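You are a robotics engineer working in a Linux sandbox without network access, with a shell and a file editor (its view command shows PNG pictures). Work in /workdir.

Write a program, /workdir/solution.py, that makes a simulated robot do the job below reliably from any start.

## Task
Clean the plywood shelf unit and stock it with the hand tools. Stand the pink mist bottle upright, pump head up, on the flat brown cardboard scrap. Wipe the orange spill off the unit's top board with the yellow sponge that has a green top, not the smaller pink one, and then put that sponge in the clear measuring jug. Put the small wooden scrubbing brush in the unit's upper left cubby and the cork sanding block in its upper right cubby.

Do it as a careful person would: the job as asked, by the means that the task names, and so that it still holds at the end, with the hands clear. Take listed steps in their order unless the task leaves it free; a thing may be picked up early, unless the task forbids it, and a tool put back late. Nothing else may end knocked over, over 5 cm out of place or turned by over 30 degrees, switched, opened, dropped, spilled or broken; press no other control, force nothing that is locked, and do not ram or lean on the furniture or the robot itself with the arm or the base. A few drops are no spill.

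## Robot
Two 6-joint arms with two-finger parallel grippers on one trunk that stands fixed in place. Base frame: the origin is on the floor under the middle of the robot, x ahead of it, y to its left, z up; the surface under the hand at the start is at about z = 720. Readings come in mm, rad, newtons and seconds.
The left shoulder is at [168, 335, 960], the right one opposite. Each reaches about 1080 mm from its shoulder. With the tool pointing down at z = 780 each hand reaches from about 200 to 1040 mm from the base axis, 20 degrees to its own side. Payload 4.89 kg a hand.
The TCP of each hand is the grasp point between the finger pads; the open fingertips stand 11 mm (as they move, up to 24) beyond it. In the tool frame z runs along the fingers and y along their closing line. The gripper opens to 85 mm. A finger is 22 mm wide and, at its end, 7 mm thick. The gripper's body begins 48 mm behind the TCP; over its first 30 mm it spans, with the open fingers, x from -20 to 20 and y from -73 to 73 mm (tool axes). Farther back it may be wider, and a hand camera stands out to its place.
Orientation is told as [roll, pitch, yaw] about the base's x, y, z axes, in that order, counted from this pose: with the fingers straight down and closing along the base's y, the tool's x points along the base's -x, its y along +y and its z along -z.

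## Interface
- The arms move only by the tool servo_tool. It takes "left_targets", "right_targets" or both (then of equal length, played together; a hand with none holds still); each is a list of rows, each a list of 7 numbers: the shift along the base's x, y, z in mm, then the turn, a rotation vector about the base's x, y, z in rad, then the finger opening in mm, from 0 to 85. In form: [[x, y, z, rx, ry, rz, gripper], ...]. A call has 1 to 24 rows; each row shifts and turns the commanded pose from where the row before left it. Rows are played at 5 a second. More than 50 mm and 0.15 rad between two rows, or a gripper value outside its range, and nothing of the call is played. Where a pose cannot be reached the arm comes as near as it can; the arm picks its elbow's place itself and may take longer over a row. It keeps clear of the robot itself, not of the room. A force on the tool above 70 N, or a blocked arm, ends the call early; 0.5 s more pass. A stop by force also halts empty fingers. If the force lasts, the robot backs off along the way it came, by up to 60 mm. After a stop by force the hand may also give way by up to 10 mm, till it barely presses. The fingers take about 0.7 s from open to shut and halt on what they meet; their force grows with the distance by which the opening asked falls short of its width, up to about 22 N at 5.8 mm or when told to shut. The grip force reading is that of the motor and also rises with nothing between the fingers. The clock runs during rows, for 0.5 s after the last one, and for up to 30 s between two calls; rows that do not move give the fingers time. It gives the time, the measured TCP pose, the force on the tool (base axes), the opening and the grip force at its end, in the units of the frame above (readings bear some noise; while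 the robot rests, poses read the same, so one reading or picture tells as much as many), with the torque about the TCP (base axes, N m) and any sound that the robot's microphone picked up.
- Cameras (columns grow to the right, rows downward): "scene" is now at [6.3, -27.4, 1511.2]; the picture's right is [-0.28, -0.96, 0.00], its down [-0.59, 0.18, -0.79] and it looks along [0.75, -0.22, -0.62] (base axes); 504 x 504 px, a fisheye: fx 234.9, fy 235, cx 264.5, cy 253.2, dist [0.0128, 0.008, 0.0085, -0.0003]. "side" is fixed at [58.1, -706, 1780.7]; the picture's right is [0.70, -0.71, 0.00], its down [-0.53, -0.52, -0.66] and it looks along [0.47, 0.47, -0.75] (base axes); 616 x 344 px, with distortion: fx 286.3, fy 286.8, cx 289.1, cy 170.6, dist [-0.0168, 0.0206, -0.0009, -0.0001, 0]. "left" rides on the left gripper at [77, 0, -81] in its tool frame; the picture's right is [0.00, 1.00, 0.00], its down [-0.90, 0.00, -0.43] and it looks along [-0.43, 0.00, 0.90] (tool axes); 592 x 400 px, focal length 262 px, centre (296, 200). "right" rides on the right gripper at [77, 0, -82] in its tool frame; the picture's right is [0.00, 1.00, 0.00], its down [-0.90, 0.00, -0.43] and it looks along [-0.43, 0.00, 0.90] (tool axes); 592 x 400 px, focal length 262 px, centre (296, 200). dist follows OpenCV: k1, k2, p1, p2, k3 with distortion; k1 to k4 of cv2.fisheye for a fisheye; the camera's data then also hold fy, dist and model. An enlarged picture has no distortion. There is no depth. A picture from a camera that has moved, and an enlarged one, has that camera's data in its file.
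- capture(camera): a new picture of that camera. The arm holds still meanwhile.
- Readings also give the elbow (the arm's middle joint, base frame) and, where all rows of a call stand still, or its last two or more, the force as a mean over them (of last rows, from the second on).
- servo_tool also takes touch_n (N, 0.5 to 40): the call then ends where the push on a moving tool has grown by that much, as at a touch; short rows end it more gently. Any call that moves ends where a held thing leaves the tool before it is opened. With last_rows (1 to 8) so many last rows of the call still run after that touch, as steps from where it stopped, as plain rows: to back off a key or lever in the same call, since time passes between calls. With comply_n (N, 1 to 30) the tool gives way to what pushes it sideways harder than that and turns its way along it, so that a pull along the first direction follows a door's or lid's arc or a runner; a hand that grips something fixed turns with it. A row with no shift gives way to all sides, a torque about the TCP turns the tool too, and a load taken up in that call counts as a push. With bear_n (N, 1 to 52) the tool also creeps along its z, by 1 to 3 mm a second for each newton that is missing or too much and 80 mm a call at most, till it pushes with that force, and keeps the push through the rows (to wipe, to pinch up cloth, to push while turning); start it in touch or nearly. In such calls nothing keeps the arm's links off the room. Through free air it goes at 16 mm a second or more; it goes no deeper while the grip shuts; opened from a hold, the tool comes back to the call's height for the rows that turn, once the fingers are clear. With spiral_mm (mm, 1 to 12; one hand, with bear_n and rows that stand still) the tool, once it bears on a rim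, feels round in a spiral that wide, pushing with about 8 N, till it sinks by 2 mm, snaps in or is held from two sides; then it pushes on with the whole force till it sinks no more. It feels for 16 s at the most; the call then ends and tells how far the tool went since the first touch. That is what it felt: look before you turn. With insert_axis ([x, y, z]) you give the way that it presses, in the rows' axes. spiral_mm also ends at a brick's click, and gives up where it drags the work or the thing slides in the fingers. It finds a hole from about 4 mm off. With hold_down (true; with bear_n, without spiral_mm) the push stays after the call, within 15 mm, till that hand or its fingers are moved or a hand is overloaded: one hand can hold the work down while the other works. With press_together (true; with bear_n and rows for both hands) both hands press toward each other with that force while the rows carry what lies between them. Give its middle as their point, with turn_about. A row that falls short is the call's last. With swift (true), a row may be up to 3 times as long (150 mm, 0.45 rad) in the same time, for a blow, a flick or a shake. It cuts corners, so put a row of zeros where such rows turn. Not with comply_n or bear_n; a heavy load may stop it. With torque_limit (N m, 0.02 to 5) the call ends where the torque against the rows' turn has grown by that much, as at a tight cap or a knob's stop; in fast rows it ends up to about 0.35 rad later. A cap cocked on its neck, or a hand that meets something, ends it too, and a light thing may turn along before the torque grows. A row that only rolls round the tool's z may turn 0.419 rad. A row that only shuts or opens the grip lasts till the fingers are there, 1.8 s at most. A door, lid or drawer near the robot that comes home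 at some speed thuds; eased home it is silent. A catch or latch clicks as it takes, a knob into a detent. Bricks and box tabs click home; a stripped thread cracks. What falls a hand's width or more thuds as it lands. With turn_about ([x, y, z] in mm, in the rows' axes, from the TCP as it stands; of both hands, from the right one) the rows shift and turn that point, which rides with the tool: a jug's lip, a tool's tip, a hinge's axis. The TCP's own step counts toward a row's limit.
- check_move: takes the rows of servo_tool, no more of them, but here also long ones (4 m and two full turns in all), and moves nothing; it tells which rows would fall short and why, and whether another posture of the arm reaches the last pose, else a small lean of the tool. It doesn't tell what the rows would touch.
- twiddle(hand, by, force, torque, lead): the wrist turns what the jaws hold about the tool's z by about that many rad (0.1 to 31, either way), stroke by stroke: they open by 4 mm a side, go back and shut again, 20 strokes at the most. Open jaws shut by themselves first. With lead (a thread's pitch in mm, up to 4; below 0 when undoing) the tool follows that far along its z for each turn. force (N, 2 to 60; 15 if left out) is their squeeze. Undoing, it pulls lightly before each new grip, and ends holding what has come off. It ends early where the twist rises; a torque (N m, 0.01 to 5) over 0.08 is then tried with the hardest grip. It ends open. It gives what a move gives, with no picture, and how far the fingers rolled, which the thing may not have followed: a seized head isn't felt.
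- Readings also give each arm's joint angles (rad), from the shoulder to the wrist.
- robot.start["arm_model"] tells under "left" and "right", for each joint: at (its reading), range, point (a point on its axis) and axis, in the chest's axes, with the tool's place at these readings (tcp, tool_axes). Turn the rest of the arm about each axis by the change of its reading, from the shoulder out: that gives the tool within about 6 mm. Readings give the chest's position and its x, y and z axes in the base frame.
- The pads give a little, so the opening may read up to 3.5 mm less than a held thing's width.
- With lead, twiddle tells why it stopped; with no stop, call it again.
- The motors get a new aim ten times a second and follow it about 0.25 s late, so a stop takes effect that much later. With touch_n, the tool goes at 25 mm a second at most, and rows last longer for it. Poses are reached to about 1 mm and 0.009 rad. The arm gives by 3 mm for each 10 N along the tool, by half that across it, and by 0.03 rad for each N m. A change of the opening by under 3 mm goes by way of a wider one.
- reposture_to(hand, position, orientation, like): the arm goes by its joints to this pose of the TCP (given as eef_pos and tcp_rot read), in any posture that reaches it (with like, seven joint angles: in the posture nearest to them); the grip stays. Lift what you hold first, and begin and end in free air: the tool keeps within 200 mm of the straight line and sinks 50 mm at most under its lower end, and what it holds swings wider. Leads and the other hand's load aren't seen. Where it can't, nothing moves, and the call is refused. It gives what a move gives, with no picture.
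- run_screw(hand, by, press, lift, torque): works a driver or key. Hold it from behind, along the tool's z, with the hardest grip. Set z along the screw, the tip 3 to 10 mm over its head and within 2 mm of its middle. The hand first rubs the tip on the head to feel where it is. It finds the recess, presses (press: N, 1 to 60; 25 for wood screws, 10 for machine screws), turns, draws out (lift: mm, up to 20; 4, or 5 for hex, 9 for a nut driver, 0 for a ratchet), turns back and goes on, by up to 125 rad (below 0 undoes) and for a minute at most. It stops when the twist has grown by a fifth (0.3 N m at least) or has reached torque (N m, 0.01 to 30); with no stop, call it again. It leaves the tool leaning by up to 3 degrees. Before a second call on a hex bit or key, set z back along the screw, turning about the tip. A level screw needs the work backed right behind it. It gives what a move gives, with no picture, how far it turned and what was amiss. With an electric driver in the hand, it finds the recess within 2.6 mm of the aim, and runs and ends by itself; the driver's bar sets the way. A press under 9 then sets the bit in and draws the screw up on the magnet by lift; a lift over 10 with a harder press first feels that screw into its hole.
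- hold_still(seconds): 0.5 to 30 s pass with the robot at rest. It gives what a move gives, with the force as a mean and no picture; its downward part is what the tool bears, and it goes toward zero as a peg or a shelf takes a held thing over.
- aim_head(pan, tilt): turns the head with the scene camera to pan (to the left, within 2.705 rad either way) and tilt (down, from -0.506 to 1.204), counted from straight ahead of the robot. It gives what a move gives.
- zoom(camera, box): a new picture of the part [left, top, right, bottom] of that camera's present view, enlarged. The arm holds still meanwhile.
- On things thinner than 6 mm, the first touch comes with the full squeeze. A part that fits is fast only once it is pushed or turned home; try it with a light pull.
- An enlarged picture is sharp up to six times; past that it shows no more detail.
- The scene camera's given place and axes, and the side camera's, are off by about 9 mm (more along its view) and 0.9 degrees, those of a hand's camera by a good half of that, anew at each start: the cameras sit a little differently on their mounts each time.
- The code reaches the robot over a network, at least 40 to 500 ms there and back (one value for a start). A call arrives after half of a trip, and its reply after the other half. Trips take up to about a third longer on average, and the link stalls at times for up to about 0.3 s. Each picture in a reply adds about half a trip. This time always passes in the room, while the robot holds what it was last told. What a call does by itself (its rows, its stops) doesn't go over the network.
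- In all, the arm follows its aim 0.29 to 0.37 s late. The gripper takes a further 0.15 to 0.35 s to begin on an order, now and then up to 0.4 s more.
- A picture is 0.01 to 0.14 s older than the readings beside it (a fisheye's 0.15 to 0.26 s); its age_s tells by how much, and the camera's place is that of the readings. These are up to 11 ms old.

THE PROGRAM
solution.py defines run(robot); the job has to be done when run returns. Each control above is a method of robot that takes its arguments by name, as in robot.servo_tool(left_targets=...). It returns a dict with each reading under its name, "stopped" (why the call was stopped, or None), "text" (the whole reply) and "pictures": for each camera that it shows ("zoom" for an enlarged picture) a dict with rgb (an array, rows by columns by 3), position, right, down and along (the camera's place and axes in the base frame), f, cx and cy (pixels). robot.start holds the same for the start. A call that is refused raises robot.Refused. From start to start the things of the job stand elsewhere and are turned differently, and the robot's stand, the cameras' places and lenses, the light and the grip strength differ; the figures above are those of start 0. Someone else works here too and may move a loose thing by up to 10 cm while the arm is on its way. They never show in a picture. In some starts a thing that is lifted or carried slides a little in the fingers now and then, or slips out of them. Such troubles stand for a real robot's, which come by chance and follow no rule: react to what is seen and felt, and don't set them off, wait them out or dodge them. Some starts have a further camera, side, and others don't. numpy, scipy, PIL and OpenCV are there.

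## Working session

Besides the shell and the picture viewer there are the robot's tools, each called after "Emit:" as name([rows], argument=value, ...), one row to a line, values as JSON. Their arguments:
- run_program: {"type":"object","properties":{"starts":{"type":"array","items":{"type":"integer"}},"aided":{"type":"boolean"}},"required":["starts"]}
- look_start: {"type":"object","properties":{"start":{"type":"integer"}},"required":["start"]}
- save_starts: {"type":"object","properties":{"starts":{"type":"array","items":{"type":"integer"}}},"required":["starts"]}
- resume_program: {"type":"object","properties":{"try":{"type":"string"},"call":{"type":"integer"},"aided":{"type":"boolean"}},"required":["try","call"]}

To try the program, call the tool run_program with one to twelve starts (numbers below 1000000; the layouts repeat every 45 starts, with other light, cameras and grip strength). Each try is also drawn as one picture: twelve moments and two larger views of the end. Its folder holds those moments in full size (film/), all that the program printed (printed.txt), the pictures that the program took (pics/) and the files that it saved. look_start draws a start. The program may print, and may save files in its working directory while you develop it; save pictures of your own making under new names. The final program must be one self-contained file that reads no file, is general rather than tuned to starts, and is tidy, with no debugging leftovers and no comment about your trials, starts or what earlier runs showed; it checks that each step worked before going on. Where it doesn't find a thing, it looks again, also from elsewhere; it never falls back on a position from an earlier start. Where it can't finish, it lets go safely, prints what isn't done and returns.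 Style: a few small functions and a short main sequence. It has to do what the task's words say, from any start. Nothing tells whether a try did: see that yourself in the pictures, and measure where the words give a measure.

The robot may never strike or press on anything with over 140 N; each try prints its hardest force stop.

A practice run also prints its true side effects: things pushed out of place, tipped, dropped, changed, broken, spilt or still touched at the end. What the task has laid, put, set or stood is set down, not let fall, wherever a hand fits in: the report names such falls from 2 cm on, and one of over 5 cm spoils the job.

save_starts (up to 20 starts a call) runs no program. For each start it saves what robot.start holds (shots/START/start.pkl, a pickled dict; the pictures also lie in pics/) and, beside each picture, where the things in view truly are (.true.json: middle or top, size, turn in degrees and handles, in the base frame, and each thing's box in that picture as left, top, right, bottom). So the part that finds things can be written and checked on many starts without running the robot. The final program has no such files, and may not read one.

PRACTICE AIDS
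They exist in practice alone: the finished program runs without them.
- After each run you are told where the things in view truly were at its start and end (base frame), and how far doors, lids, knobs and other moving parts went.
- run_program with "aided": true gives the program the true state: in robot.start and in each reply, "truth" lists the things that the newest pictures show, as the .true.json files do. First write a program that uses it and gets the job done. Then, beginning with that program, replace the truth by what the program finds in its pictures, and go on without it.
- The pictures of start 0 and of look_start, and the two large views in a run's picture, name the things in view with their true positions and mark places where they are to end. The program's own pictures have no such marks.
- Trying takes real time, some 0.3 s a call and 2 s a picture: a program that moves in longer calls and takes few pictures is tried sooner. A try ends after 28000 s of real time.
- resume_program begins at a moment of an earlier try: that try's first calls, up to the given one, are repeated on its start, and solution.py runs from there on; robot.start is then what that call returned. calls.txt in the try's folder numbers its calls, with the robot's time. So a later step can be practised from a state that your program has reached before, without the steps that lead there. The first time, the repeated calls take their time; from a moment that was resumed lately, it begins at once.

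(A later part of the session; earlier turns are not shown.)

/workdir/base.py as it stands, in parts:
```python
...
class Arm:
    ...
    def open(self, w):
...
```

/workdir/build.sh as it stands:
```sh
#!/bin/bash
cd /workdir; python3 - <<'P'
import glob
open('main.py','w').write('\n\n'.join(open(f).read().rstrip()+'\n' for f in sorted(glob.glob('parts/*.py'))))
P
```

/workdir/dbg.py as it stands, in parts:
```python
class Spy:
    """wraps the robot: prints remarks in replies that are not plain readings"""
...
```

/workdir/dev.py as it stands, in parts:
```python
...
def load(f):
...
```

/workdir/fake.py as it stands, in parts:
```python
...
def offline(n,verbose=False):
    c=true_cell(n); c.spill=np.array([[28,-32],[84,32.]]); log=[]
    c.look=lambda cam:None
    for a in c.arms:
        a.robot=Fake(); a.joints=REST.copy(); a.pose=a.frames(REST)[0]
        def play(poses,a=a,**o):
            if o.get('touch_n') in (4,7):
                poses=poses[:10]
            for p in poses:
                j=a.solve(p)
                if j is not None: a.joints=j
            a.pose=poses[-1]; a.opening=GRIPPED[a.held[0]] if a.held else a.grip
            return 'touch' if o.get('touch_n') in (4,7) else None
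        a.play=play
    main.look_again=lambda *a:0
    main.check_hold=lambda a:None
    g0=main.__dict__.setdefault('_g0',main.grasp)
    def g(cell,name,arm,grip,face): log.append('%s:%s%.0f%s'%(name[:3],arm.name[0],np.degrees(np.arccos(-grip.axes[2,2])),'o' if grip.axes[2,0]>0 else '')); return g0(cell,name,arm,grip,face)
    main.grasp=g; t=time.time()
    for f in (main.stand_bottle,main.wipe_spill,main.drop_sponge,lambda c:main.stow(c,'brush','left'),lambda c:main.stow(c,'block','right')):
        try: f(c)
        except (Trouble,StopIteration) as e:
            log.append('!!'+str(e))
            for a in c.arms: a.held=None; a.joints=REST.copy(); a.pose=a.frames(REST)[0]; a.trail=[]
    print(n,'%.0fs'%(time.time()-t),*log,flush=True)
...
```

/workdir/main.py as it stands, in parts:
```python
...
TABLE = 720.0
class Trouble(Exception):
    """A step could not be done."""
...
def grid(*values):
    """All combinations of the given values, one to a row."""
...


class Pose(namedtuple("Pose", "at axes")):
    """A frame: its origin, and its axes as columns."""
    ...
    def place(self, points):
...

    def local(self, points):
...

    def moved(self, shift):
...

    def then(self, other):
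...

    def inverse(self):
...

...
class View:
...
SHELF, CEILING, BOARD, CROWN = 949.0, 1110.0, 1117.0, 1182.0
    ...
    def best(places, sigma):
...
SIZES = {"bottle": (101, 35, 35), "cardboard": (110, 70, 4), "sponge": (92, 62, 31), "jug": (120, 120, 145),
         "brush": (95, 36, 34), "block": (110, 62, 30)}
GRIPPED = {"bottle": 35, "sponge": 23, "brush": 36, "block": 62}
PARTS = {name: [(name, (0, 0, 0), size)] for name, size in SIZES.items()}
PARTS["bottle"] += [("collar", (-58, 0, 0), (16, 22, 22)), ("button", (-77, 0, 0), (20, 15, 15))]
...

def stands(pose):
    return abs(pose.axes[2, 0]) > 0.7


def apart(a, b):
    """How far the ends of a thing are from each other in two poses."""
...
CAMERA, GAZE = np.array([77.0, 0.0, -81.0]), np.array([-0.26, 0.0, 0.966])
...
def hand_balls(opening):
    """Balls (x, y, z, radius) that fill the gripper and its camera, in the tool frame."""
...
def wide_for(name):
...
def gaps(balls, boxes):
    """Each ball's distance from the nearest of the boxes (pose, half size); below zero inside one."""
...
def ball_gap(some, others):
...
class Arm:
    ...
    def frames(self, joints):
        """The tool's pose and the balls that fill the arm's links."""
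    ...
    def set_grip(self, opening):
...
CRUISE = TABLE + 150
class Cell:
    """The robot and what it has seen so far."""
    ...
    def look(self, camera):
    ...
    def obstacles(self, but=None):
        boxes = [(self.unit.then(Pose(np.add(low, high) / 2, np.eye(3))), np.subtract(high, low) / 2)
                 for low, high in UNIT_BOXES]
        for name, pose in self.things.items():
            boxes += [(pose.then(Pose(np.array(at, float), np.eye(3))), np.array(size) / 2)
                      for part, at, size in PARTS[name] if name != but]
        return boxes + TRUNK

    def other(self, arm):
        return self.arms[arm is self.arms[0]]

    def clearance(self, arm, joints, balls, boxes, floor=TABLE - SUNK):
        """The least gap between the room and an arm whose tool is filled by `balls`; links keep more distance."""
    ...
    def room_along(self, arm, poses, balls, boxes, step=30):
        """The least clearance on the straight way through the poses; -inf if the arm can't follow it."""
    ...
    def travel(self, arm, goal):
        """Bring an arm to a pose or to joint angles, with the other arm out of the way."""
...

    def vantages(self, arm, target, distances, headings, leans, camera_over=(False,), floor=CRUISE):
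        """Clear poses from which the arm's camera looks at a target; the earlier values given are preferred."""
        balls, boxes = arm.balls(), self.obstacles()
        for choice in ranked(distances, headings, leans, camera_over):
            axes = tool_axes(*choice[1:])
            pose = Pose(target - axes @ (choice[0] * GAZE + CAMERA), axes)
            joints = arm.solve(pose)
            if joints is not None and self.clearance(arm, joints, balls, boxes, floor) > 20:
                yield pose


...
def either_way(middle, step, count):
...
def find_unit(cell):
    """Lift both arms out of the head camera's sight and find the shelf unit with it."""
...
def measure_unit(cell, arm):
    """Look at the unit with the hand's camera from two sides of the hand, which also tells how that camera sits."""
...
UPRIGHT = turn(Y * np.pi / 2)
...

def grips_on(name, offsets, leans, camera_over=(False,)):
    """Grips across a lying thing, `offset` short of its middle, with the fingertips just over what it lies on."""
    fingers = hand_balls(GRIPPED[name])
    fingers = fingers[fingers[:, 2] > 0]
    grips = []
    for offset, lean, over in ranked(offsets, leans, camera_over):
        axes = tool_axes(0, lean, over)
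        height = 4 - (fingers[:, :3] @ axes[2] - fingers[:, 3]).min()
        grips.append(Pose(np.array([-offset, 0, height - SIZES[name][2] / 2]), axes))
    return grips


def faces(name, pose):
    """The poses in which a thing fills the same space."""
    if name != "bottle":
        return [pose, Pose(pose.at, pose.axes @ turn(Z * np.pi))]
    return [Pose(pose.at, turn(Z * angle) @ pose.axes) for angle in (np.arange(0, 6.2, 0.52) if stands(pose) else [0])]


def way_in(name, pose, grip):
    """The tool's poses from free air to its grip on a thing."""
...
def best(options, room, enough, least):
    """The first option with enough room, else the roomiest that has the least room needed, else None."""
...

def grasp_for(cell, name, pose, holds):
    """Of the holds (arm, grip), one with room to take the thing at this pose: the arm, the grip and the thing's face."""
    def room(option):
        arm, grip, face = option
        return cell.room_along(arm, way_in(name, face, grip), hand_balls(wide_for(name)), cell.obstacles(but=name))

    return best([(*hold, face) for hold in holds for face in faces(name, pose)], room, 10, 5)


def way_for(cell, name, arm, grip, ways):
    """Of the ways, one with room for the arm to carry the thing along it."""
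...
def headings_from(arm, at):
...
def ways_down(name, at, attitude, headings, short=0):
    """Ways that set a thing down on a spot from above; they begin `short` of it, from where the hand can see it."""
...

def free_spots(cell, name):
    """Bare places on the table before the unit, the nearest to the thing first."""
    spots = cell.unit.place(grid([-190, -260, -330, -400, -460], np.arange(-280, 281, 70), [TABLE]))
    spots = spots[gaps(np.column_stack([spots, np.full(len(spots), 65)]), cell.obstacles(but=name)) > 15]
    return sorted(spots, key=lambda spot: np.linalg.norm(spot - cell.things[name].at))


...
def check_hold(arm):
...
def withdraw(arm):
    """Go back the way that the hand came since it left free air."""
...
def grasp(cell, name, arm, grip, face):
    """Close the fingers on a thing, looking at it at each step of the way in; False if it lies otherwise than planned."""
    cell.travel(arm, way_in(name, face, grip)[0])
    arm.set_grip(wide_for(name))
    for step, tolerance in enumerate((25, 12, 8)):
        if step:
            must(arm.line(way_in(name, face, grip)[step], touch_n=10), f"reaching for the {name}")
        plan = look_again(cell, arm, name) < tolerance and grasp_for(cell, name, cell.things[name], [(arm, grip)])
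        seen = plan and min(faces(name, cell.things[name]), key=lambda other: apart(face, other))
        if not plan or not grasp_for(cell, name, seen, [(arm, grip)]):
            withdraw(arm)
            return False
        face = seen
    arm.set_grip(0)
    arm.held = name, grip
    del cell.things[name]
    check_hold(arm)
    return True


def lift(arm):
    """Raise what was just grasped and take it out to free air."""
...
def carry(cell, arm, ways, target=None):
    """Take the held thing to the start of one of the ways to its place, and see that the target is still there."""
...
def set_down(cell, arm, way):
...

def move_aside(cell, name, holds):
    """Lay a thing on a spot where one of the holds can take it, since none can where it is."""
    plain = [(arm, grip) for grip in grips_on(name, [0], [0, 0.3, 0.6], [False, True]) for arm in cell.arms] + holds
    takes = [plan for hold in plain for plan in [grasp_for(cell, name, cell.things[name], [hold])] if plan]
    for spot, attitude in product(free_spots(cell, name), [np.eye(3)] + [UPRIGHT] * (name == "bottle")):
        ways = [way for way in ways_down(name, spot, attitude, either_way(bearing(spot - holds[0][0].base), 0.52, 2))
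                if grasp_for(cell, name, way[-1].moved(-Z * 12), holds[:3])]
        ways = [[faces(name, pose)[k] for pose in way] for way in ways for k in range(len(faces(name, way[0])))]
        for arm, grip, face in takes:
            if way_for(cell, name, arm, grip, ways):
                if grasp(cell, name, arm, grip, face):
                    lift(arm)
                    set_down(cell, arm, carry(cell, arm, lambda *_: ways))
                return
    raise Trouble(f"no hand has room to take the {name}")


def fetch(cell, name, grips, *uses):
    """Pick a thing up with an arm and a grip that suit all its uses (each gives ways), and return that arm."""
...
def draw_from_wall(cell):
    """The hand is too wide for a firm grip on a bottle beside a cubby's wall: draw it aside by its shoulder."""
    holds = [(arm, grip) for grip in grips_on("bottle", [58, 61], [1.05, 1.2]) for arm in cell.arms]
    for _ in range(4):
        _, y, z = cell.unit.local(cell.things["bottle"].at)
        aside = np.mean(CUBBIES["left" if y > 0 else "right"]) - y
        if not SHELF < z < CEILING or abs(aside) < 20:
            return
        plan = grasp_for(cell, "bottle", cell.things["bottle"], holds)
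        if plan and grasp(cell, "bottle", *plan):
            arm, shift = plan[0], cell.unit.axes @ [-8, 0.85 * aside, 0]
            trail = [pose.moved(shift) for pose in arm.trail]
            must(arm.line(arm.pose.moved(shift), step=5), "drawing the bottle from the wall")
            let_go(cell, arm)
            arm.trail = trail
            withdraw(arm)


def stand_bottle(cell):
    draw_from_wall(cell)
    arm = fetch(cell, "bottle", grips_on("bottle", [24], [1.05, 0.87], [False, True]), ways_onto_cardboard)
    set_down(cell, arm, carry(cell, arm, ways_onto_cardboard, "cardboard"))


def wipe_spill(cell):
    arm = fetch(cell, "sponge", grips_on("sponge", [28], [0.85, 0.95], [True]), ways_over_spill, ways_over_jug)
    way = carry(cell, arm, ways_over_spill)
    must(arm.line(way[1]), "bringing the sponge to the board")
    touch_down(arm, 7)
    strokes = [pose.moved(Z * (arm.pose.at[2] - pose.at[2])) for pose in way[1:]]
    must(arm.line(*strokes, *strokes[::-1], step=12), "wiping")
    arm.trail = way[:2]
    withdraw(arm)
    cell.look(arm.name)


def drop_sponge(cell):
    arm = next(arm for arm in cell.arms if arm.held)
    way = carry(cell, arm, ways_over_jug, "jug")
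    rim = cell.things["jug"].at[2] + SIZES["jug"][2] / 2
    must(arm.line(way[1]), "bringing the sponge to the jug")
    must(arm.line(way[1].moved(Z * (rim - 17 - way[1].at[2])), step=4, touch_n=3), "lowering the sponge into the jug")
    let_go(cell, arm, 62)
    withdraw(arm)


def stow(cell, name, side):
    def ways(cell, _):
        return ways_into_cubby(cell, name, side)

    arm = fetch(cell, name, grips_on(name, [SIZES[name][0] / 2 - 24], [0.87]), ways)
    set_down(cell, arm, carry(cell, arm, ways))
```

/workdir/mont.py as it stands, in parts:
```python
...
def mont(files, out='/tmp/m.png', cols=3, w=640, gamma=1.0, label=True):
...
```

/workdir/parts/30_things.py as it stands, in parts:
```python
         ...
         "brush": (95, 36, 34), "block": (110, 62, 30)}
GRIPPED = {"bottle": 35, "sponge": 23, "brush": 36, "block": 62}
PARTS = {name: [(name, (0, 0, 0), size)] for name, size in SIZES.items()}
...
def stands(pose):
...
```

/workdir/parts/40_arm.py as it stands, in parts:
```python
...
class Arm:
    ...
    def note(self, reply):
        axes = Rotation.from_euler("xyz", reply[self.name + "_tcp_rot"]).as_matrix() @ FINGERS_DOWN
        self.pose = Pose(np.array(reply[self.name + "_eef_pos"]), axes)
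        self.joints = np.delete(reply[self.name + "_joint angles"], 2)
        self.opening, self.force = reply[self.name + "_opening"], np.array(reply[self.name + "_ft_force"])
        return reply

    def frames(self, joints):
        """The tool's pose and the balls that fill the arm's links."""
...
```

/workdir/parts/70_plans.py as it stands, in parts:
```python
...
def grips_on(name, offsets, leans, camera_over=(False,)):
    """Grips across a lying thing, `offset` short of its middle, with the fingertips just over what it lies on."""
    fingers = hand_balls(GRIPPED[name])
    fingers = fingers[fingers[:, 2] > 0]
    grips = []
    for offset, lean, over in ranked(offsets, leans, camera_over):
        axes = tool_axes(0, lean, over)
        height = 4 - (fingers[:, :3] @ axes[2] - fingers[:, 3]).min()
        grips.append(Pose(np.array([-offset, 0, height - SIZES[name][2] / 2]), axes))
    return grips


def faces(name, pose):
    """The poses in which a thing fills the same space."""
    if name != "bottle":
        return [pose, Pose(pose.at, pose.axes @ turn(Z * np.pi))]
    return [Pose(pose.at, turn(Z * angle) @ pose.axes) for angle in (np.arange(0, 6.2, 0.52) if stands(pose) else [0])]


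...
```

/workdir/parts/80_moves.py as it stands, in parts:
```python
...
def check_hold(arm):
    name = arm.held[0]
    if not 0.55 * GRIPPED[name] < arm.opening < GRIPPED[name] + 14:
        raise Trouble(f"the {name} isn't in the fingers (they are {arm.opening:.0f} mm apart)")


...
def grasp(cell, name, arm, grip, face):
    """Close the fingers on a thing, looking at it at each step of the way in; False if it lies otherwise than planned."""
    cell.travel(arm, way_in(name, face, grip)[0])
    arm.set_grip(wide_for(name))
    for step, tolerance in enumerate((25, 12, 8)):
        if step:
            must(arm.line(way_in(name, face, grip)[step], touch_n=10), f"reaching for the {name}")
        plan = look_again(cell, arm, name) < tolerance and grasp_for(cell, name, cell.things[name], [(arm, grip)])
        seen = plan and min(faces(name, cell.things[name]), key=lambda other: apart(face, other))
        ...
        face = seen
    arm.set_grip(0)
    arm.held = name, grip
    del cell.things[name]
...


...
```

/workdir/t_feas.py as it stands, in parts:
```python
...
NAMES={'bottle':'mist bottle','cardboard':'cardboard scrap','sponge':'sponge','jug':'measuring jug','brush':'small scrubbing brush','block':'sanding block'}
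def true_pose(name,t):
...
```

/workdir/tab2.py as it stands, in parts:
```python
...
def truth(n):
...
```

```bash
cd /workdir && python3 - <<'E'
p='parts/30_things.py'; s=open(p).read()
a=s.index('PARTS = {name'); b=s.index('def stands')
s=s[:a]+'''PARTS = {name: [((0, 0, 0), size)] for name, size in SIZES.items()}
PARTS["bottle"] += [((-68, 0, 0), (36, 22, 22))]
PARTS["jug"] = [((14, 0, 0), (173, 24, 145)), ((0, 0, 0), (120, 85, 145)), ((0, 0, 0), (85, 120, 145))]


'''+s[b:]
open(p,'w').write(s)
p='parts/50_cell.py'; s=open(p).read()
s=s.replace("for part, at, size in PARTS[name]","for at, size in PARTS[name]")
s=s.replace('''    def other(self, arm):''','''    def holder(self):
        return next((arm for arm in self.arms if arm.held), None)

    def arms_for(self, at):
        return sorted(self.arms, key=lambda arm: np.linalg.norm(at - arm.base))

    def other(self, arm):''')
s=s.replace('''            if joints is not None and self.clearance(arm, joints, balls, boxes, floor) > 20:
                yield pose
''','''            if joints is not None and self.clearance(arm, joints, balls, boxes, CRUISE) > 20:
                sight = np.linspace([*pose.place(CAMERA), 0], [*target, 60], 12)
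                if ball_gap(sight, np.vstack([arm.frames(joints)[1][:12], arm.foot, self.other(arm).foot])) > 0:
                    yield pose
''').replace("camera_over=(False,), floor=CRUISE):","camera_over=(False,)):")
open(p,'w').write(s)

p='parts/70_plans.py'; s=open(p).read()
a=s.index('def free_spots')
s=s[:a]+'''def ways_aside(cell, name, holds):
    """Ways that set a thing on a bare spot before the unit, where one of the holds has room to take it."""
    spots = grid([-330, -260, -400, -190, -460], either_way(0, 70, 4), [TABLE])
    spots = cell.unit.place(spots[np.argsort(np.hypot(spots[:, 0] + 300, spots[:, 1]))])
    for spot in spots[gaps(np.column_stack([spots, np.full(len(spots), 65)]), cell.obstacles(but=name)) > 15]:
        for attitude in [np.eye(3)] + [UPRIGHT] * (name == "bottle"):
            for way in ways_down(name, spot, attitude, headings_from(holds[0][0], spot)[:5]):
                if grasp_for(cell, name, way[-1].moved(-Z * 12), holds[:3], least=10):
                    yield from zip(*[faces(name, pose) for pose in way])
'''
s=s.replace("def grasp_for(cell, name, pose, holds):","def grasp_for(cell, name, pose, holds, least=5):").replace("room, 10, 5)","room, 10, least)")
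s=s.replace('''def faces(name, pose):''','''GRIPS = {"bottle": grips_on("bottle", [24], [1.05, 0.87], [False, True]), "brush": grips_on("brush", [24], [0.87]),
         "sponge": grips_on("sponge", [28], [0.85, 0.95], [True]), "block": grips_on("block", [30], [0.87])}


def faces(name, pose):''')
open(p,'w').write(s)

p='parts/80_moves.py'; s=open(p).read()
a=s.index('def move_aside')
s=s[:a]+'''def fetch(cell, name, ways, next_ways=None):
    """Get a thing into a hand that can take it along one of the ways, and return that arm.

    Where no such hand has room to grasp it, it's taken from above and laid down elsewhere first.
    """
    for _ in range(10):
        holds = [(arm, grip) for grip in GRIPS[name] for arm in cell.arms_for(ways(cell, cell.arms[0])[0][-1].at)
                 if way_for(cell, name, arm, grip, ways(cell, arm))]
        if next_ways:
            holds.sort(key=lambda hold: not way_for(cell, name, *hold, next_ways(cell, hold[0])))
        if not holds:
            raise Trouble(f"no arm can bring the {name} to its place")
        holder = cell.holder()
        if any(arm is holder and grip is holder.held[1] for arm, grip in holds):
            return holder
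        if holder:
            set_down(cell, holder, carry(cell, holder, lambda *_: ways_aside(cell, name, holds)))
            continue
        search(cell, name)
        plain = grips_on(name, [0], [0, 0.3, 0.6], [False, True]) + GRIPS[name]
        others = [(arm, grip) for grip in plain for arm in (holds[0][0], cell.other(holds[0][0]))]
        plan = grasp_for(cell, name, cell.things[name], holds, 8) or grasp_for(cell, name, cell.things[name], others)
        if plan is None:
            raise Trouble(f"no hand has room to take the {name}")
        if grasp(cell, name, *plan):
            lift(plan[0])
    raise Trouble(f"the {name} couldn't be picked up")
'''
s=s.replace('''        plan = look_again(cell, arm, name) < tolerance and grasp_for(cell, name, cell.things[name], [(arm, grip)])
        seen = plan and min(faces(name, cell.things[name]), key=lambda other: apart(face, other))
        if not plan or not grasp_for(cell, name, seen, [(arm, grip)]):
            withdraw(arm)
            return False
        face = seen
''','''        look_again(cell, arm, name)
        plan = name in cell.things and grasp_for(cell, name, cell.things[name], [(arm, grip)], 3, (face, tolerance))
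        if not plan:
            withdraw(arm)
            return False
        face = plan[2]
''')
open(p,'w').write(s)
p='parts/70_plans.py'; s=open(p).read()
s=s.replace('''def grasp_for(cell, name, pose, holds, least=5):
    """Of the holds (arm, grip), one with room to take the thing at this pose: the arm, the grip and the thing's face."""
    def room(option):
        arm, grip, face = option
        return cell.room_along(arm, way_in(name, face, grip), hand_balls(wide_for(name)), cell.obstacles(but=name))

    return best([(*hold, face) for hold in holds for face in faces(name, pose)], room, 10, least)
''','''def room_to_grasp(cell, name, arm, grip, face):
    return cell.room_along(arm, way_in(name, face, grip), hand_balls(wide_for(name)), cell.obstacles(but=name))


def grasp_for(cell, name, pose, holds, least=5):
    """Of the holds (arm, grip), one with room to take the thing at this pose: the arm, the grip and the thing's face."""
    options = [(*hold, face) for hold in holds for face in faces(name, pose)]
    return best(options, lambda option: room_to_grasp(cell, name, *option), 10, least)
''')
open(p,'w').write(s)
p='parts/80_moves.py'; s=open(p).read()
s=s.replace('''        look_again(cell, arm, name)
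        plan = name in cell.things and grasp_for(cell, name, cell.things[name], [(arm, grip)], 3, (face, tolerance))
        if not plan:
            withdraw(arm)
            return False
        face = plan[2]
''','''        moved = look_again(cell, arm, name)
        if moved < tolerance:
            face = min(faces(name, cell.things[name]), key=lambda other: apart(face, other))
        if moved >= tolerance or step < 2 and room_to_grasp(cell, name, arm, grip, face) < 2:
            withdraw(arm)
            return False
''')
open(p,'w').write(s)
p='parts/90_job.py'; s=open(p).read()
s=s.replace('''fetch(cell, "bottle", grips_on("bottle", [24], [1.05, 0.87], [False, True]), ways_onto_cardboard)''','''fetch(cell, "bottle", ways_onto_cardboard)''')
s=s.replace('''fetch(cell, "sponge", grips_on("sponge", [28], [0.85, 0.95], [True]), ways_over_spill''','''fetch(cell, "sponge", ways_over_spill''')
s=s.replace('''arm = next(arm for arm in cell.arms if arm.held)''','''arm = fetch(cell, "sponge", ways_over_jug)''')
s=s.replace('''fetch(cell, name, grips_on(name, [SIZES[name][0] / 2 - 24], [0.87]), ways)''','''fetch(cell, name, ways)''')
s=s.replace('''holds = [(arm, grip) for grip in grips_on("bottle", [58, 61], [1.05, 1.2]) for arm in cell.arms]''','''holds = [(arm, grip) for arm in cell.arms_for(cell.things["bottle"].at) for grip in grips_on("bottle", [58, 62], [1.2, 1.05])]''')
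open(p,'w').write(s)
E
cat > parts/60_seeing.py <<'E'
# ---------------------------------------------------------------- looking for things

def lookouts(cell):
    """Arms and their poses from which, taken together, the table and the unit can be seen."""
    table = ((520, 450, 600, 380), (0.26, 0.45, 0.1, 0.65), [False])
    shelves = ((350, 420, 300, 520), (1.3, 1.15, 1.0), [True])
    for target, (distances, leans, camera_over) in (
            ((-330, 230, TABLE), table), ((-330, -260, TABLE), table), ((0, 60, SHELF), shelves),
            ((-380, 450, TABLE), table), ((-380, -500, TABLE), table), ((-330, 0, TABLE), table),
            ((100, 0, BOARD), shelves), ((-120, 250, TABLE), table), ((-120, -300, TABLE), table)):
        at = cell.unit.place(target)
        for arm in [cell.holder()] if cell.holder() else cell.arms_for(at):
            pose = next(cell.vantages(arm, at, distances, either_way(cell.unit.heading, 0.35, 4), leans, camera_over), None)
            if pose:
                yield arm, pose
                break


def search(cell, *names):
    """Look from place after place till these things are found."""
    outlook = lookouts(cell)
    while missing := [name for name in names if name not in cell.things]:
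        arm, pose = next(outlook, (None, None))
        if arm is None:
            raise Trouble(f"the {' and the '.join(missing)} wasn't found")
        cell.travel(arm, pose)
        view = cell.look(arm.name)
        for name in missing:
            found = locate(cell, name, view)
            if found:
                cell.things[name] = found


def look_again(cell, arm, name):
    """Look at a thing with the hand's camera; tells how far it is from where it was thought to be."""
    expected = cell.things.pop(name)
    found = locate(cell, name, cell.look(arm.name), expected)
    if found is None:
        return np.inf
    cell.things[name] = found
    if name in GRIPS:
        return min(apart(expected, face) for face in faces(name, found))
    return np.linalg.norm(found.at - expected.at)
E
./build.sh; sed -i 's/    main.look_again=lambda \*a:0/    main.look_again=lambda *a:0; main.locate=None/' fake.py; time python3 fake.py 11 13 22 23 1 7 27
cat > exp_full.py <<'E'
import sys, time, traceback, pickle; sys.path.insert(0,'/workdir')
import main
from main import *
from dbg import Spy
from t_feas import true_pose, NAMES
def run(robot):
    robot=Spy(robot); cell=Cell(robot); rec=[]
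    def locate(cell,name,view,expected=None):
        T={t['name']:t for t in robot.last['truth']}; t=T.get(NAMES[name])
        if not rec or rec[-1]['pic'] is not view.picture:
            cam=[k for k,m in cell.mounts.items() if m is view.mount][0]; h=cell.holder()
            rec.append(dict(pic=view.picture,cam=cam,truth=T,alltruth=dict(robot.truth),asked=[],held=h and (h.held[0],tuple(h.held[1]),tuple(h.pose)),
                            arms=[(a.joints,tuple(a.pose),a.opening) for a in cell.arms],n=robot.n,things={k:tuple(v) for k,v in cell.things.items()}))
        rec[-1]['asked'].append((name,expected and tuple(expected)))
        if t is None: return None
        if name=='bottle' and t['tilt']<45: return Pose(np.array([*t['centre'][:2],t['foot_top_z'][0]+50.5]),UPRIGHT)
        p=true_pose(name,t)
        if name=='bottle': p=p.moved(p.axes[:,0]*BOTTLE_SHIFT)
        if expected is not None and min(apart(expected,f) for f in faces(name,p))>8: print(robot.n,'moved',name,(p.at-expected.at).round())
        return p
    BOTTLE_SHIFT=0
    main.locate=locate
    try:
        find_unit(cell)
        for arm in cell.arms: measure_unit(cell,arm)
        search(cell,*SIZES); cell.spill=np.array([[28,-32],[84,32.]])
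        for name,f in (('bottle',stand_bottle),('wipe',wipe_spill),('sponge',drop_sponge),('brush',lambda c:stow(c,'brush','left')),('block',lambda c:stow(c,'block','right'))):
            for k in range(3):
                try:
                    f(cell); print(robot.n,name,'done')
                    if name!='wipe':
                        arm=min(cell.arms,key=lambda a:np.linalg.norm(a.pose.at-cell.things[name].at)); locate(cell,name,cell.look(arm.name),cell.things[name])
                    break
                except Trouble as e:
                    print(robot.n,name,'TROUBLE',e)
                    for a in cell.arms:
                        if a.held:
                            robot.capture(camera=a.name); print(robot.truth[NAMES[a.held[0]]])
                            try: check_hold(a)
                            except Trouble: a.held=None
                        if not a.held: a.set_grip(60)
                        withdraw(a)
    except Exception: print(traceback.format_exc()[-600:])
    pickle.dump(dict(rec=rec,mounts=cell.mounts,unit=tuple(cell.unit)),open('rec.pkl','wb'))
E
sed -i "s/if name=='servo_tool' and (odd or r\['stopped'\]): print(.*/if name=='servo_tool' and (odd or r['stopped']) and not ('as much as was asked' in str(r['stopped']) and kw.get('touch_n') in (4,7)): print('  [%d] %s'%(self.n,' \/ '.join(odd)[:200]))/" dbg.py; cp exp_full.py solution.py
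```

```text
11 2s bot:l69 bot:l60 spo:l17 spo:l49o spo:r49o bru:l0 bru:l50 blo:l50
13 1s bot:l69 bot:l60 spo:l49o bru:l50 blo:l50
22 3s bot:l69 bot:l60 spo:l49o spo:r49o bru:l17 bru:l50 blo:l50
23 3s bot:l69 bot:l60 spo:l0 spo:l49o spo:r49o bru:l0 bru:l50 blo:l0 blo:l50
1 3s bot:l69 bot:l60 spo:r0 spo:r54o bru:l50 blo:r50
7 5s bot:l69 bot:l60 spo:l49o bru:l0 bru:l50 blo:l0 blo:l50
27 3s bot:l69 bot:l60 spo:l0 spo:l49o bru:l0 bru:l50 blo:l0 blo:l50
real	0m21.088s
user	0m21.041s
sys	0m0.108s
```

Emit:
run_program(starts=[0], aided=true)

```text
start 0: the program ran to its end; ended at 519 s after 240 calls; force stops 0; side effects: sponge was laid on the spill, not wiped over it; picture: runs/016_start0/film.png
truly, at the start (base frame, mm): mist bottle middle [919.0, 131.0, 966.0], turned -91.0 degrees; cardboard scrap middle [494.0, 247.0, 722.0], turned -51.0 degrees; sponge middle [436.0, -184.0, 736.0]; measuring jug middle [431.0, -570.0, 792.0], turned 27.0 degrees; small scrubbing brush middle [483.0, 81.0, 737.0], turned -161.0 degrees; upper left cubby top [990.0, 87.0, 949.0], turned -90.0 degrees; sanding block middle [509.0, -55.0, 735.0], turned -103.0 degrees; upper right cubby top [990.0, -116.0, 949.0], turned -90.0 degrees
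truly, at the end (base frame, mm): mist bottle middle [496.0, 246.0, 778.0], turned 68.0 degrees; cardboard scrap middle [494.0, 247.0, 722.0], turned -51.0 degrees; sponge middle [457.0, -329.0, 767.0]; measuring jug middle [431.0, -570.0, 792.0], turned 27.0 degrees; small scrubbing brush middle [914.0, 87.0, 966.0], turned 0.0 degrees; upper left cubby top [990.0, 87.0, 949.0], turned -90.0 degrees; sanding block middle [923.0, -116.0, 964.0], turned 0.0 degrees; upper right cubby top [990.0, -116.0, 949.0], turned -90.0 degrees; thin top board middle [989.0, -13.0, 1114.0], turned -90.0 degrees; plywood shelf unit middle [992.0, -13.0, 951.0], turned -90.0 degrees; striped rag middle [916.0, -77.0, 755.0], its own corners [[843.0, -34.0, 731.0], [909.0, -175.0, 739.0], [917.0, -75.0, 739.0], [870.0, 11.0, 739.0]], 27% lying open; plywood drawer middle [971.0, 113.0, 777.0], slid to 0.0 (shut 0.0, open 190.0); mist button middle [496.0, 246.0, 860.0], slid to -0.0 (shut 0.0, open 5.0)
truly, parts that move: mist button slides from 0 (shut) to 5 (open) mm: -0 at the start, -0 to -0 on the way, -0 at the end; plywood drawer slides from 0 (shut) to 190 (open) mm: 0 at the start, 0 to 0 on the way, 0 at the end
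66 bottle done
80 wipe TROUBLE the sponge isn't in the fingers (they are 6 mm apart)
{'name': 'sponge', 'centre': [468.0, -286.0, 870.0], 'corners': [[505.0, -319.0, 882.0], [483.0, -233.0, 868.0], [426.0, -251.0, 873.0], [461.0, -336.0, 876.0]], 'top_z': 901.0}
  [83] heard: thud
99 wipe TROUBLE the sponge isn't in the fingers (they are 11 mm apart)
{'name': 'sponge', 'centre': [457.0, -330.0, 767.0], 'corners': [[492.0, -323.0, 734.0], [474.0, -299.0, 733.0], [422.0, -337.0, 799.0], [442.0, -362.0, 761.0]], 'top_z': 815.0}
119 wipe TROUBLE the sponge isn't in the fingers (they are 11 mm apart)
{'name': 'sponge', 'centre': [456.0, -330.0, 767.0], 'corners': [[491.0, -323.0, 734.0], [473.0, -299.0, 733.0], [421.0, -336.0, 799.0], [442.0, -361.0, 734.0]], 'top_z': 815.0}
139 sponge TROUBLE the sponge isn't in the fingers (they are 11 mm apart)
{'name': 'sponge', 'centre': [457.0, -330.0, 767.0], 'corners': [[491.0, -323.0, 734.0], [473.0, -299.0, 733.0], [421.0, -336.0, 799.0], [442.0, -361.0, 734.0]], 'top_z': 815.0}
159 sponge TROUBLE the sponge isn't in the fingers (they are 11 mm apart)
{'name': 'sponge', 'centre': [457.0, -330.0, 767.0], 'corners': [[491.0, -323.0, 734.0], [473.0, -299.0, 733.0], [421.0, -336.0, 799.0], [442.0, -361.0, 734.0]], 'top_z': 815.0}
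179 sponge TROUBLE the sponge isn't in the fingers (they are 11 mm apart)
{'name': 'sponge', 'centre': [456.0, -329.0, 767.0], 'corners': [[491.0, -322.0, 734.0], [472.0, -298.0, 733.0], [421.0, -336.0, 799.0], [442.0, -361.0, 735.0]], 'top_z': 815.0}
221 brush done
239 block done
```

```bash
cd /workdir
python3 - <<'E'
import pickle,glob; from mont import mont
r=pickle.load(open('runs/016_start0/rec.pkl','rb'))['rec']
for i,x in enumerate(r): print(i,x['n'],x['cam'],[a[0] for a in x['asked']],end='; ')
ims=[x['pic']['rgb'] for x in r[2:14]]+[x['pic']['rgb'] for x in r[-8:]]
mont(ims,cols=4,w=470)
E
ls runs/016_start0/pics | grep right.png | head -12
```

```text
0 30 left ['bottle', 'cardboard', 'sponge', 'jug', 'brush', 'block']; 1 37 right ['bottle']; 2 39 right ['bottle']; 3 41 right ['bottle']; 4 52 left ['bottle']; 5 54 left ['bottle']; 6 56 left ['bottle']; 7 62 left ['cardboard']; 8 67 left ['bottle']; 9 74 right ['sponge']; 10 76 right ['sponge']; 11 78 right ['sponge']; 12 88 left ['sponge']; 13 94 right ['sponge']; 14 96 right ['sponge']; 15 98 right ['sponge']; 16 108 left ['sponge']; 17 114 right ['sponge']; 18 116 right ['sponge']; 19 118 right ['sponge']; 20 128 left ['sponge']; 21 134 right ['sponge']; 22 136 right ['sponge']; 23 138 right ['sponge']; 24 148 left ['sponge']; 25 154 right ['sponge']; 26 156 right ['sponge']; 27 158 right ['sponge']; 28 168 left ['sponge']; 29 174 right ['sponge']; 30 176 right ['sponge']; 31 178 right ['sponge']; 32 190 left ['brush']; 33 192 left ['brush']; 34 194 left ['brush']; 35 209 right ['brush']; 36 211 right ['brush']; 37 213 right ['brush']; 38 222 right ['brush']; 39 226 right ['block']; 40 228 right ['block']; 41 230 right ['block']; 42 240 right ['block']; 000_right.png
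026_right.png
031_right.png
046_right.png
049_right.png
051_right.png
094_right.png
097_right.png
099_right.png
104_right.png
118_right.png
120_right.png
```

View /tmp/m.png

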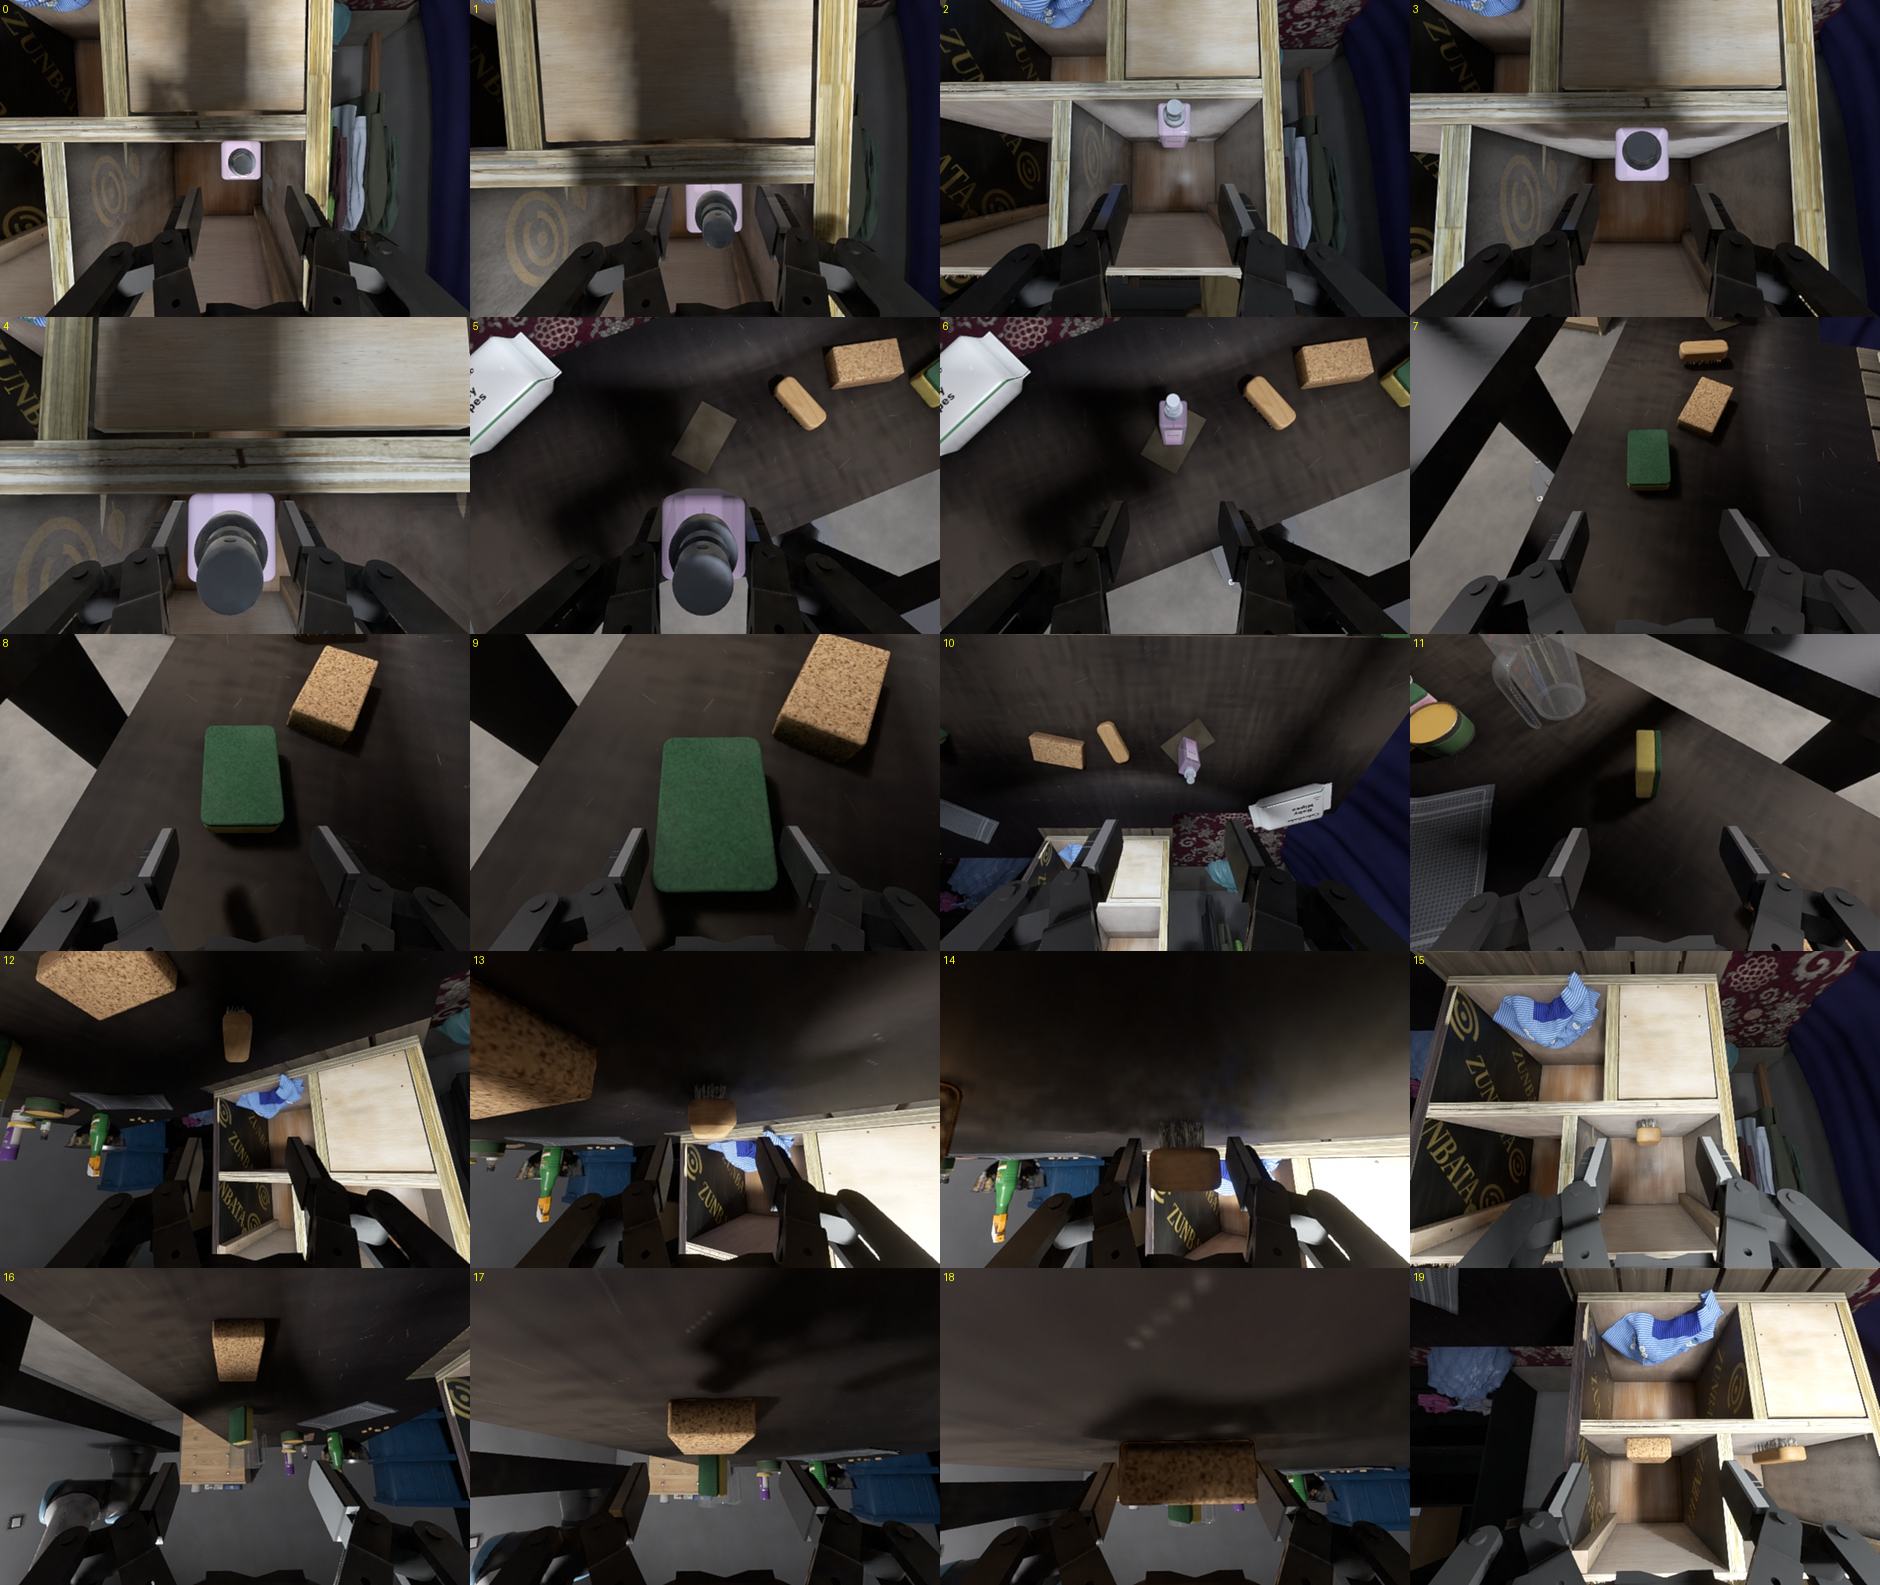

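```bash
cd /workdir && python3 - <<'E'
p='parts/30_things.py'; s=open(p).read()
s=s.replace('GRIPPED = {"bottle": 35, "sponge": 23, "brush": 36, "block": 62}','SOFT = {"sponge": 22}  # how far the fingers close on things that give')
open(p,'w').write(s)
p='parts/40_arm.py'; s=open(p).read()
s=s.replace('''        return reply

    def frames''','''        self.squeeze = reply[self.name + "_grip_force"]
        return reply

    def frames''')
open(p,'w').write(s)
p='parts/70_plans.py'; s=open(p).read()
s=s.replace("hand_balls(GRIPPED[name])","hand_balls(SOFT.get(name, SIZES[name][1]))")
s=s.replace("height = 4 - (","height = 3.5 - (")
s=s.replace('grips_on("sponge", [28]','grips_on("sponge", [22]')
s=s.replace("(np.arange(0, 6.2, 0.52) if stands(pose) else [0])","np.arange(4 if stands(pose) else 1) * np.pi / 2")
open(p,'w').write(s)
p='parts/80_moves.py'; s=open(p).read()
s=s.replace('''    if not 0.55 * GRIPPED[name] < arm.opening < GRIPPED[name] + 14:
        raise Trouble(f"the {name} isn't in the fingers (they are {arm.opening:.0f} mm apart)")''','''    if arm.squeeze < 4 or name not in SOFT and abs(arm.opening - SIZES[name][1]) > 7:
        raise Trouble(f"the {name} isn't in the fingers ({arm.opening:.0f} mm apart, {arm.squeeze:.0f} N)")''')
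s=s.replace("    arm.set_grip(0)\n","    arm.set_grip(SOFT.get(name, 0))\n")
open(p,'w').write(s)
p='fake.py'; s=open(p).read()
s=s.replace("GRIPPED[a.held[0]]","SIZES[a.held[0]][1]")
open(p,'w').write(s)
p='exp_full.py'; s=open(p).read()
s=s.replace("    main.locate=locate\n","""    main.locate=locate
    ch=main.check_hold
    def check_hold(arm):
        view=cell.look(arm.name); name,grip=arm.held; t={t['name']:t for t in robot.last['truth']}.get(NAMES[name])
        rec.append(dict(pic=view.picture,cam=arm.name,truth={NAMES[name]:t},alltruth=dict(robot.truth),asked=[],held=(name,tuple(grip),tuple(arm.pose)),n=robot.n))
        if t:
            e=arm.pose.then(grip.inverse()); d=e.local(t['centre']).round().astype(int)
            print(' %d:%s %s%s %.0fmm %.0fN'%(robot.n,name[:3],d.tolist(),'' if 'tilt' not in t else ' t%d'%t['tilt'],arm.opening,arm.squeeze),end='')
        ch(arm)
    main.check_hold=check_hold
""").replace("try: check_hold(a)","try: ch(a)").replace("for k in range(3):","for k in range(2):")
open(p,'w').write(s)
E
./build.sh; cp exp_full.py solution.py
```

```text
(no output)
```

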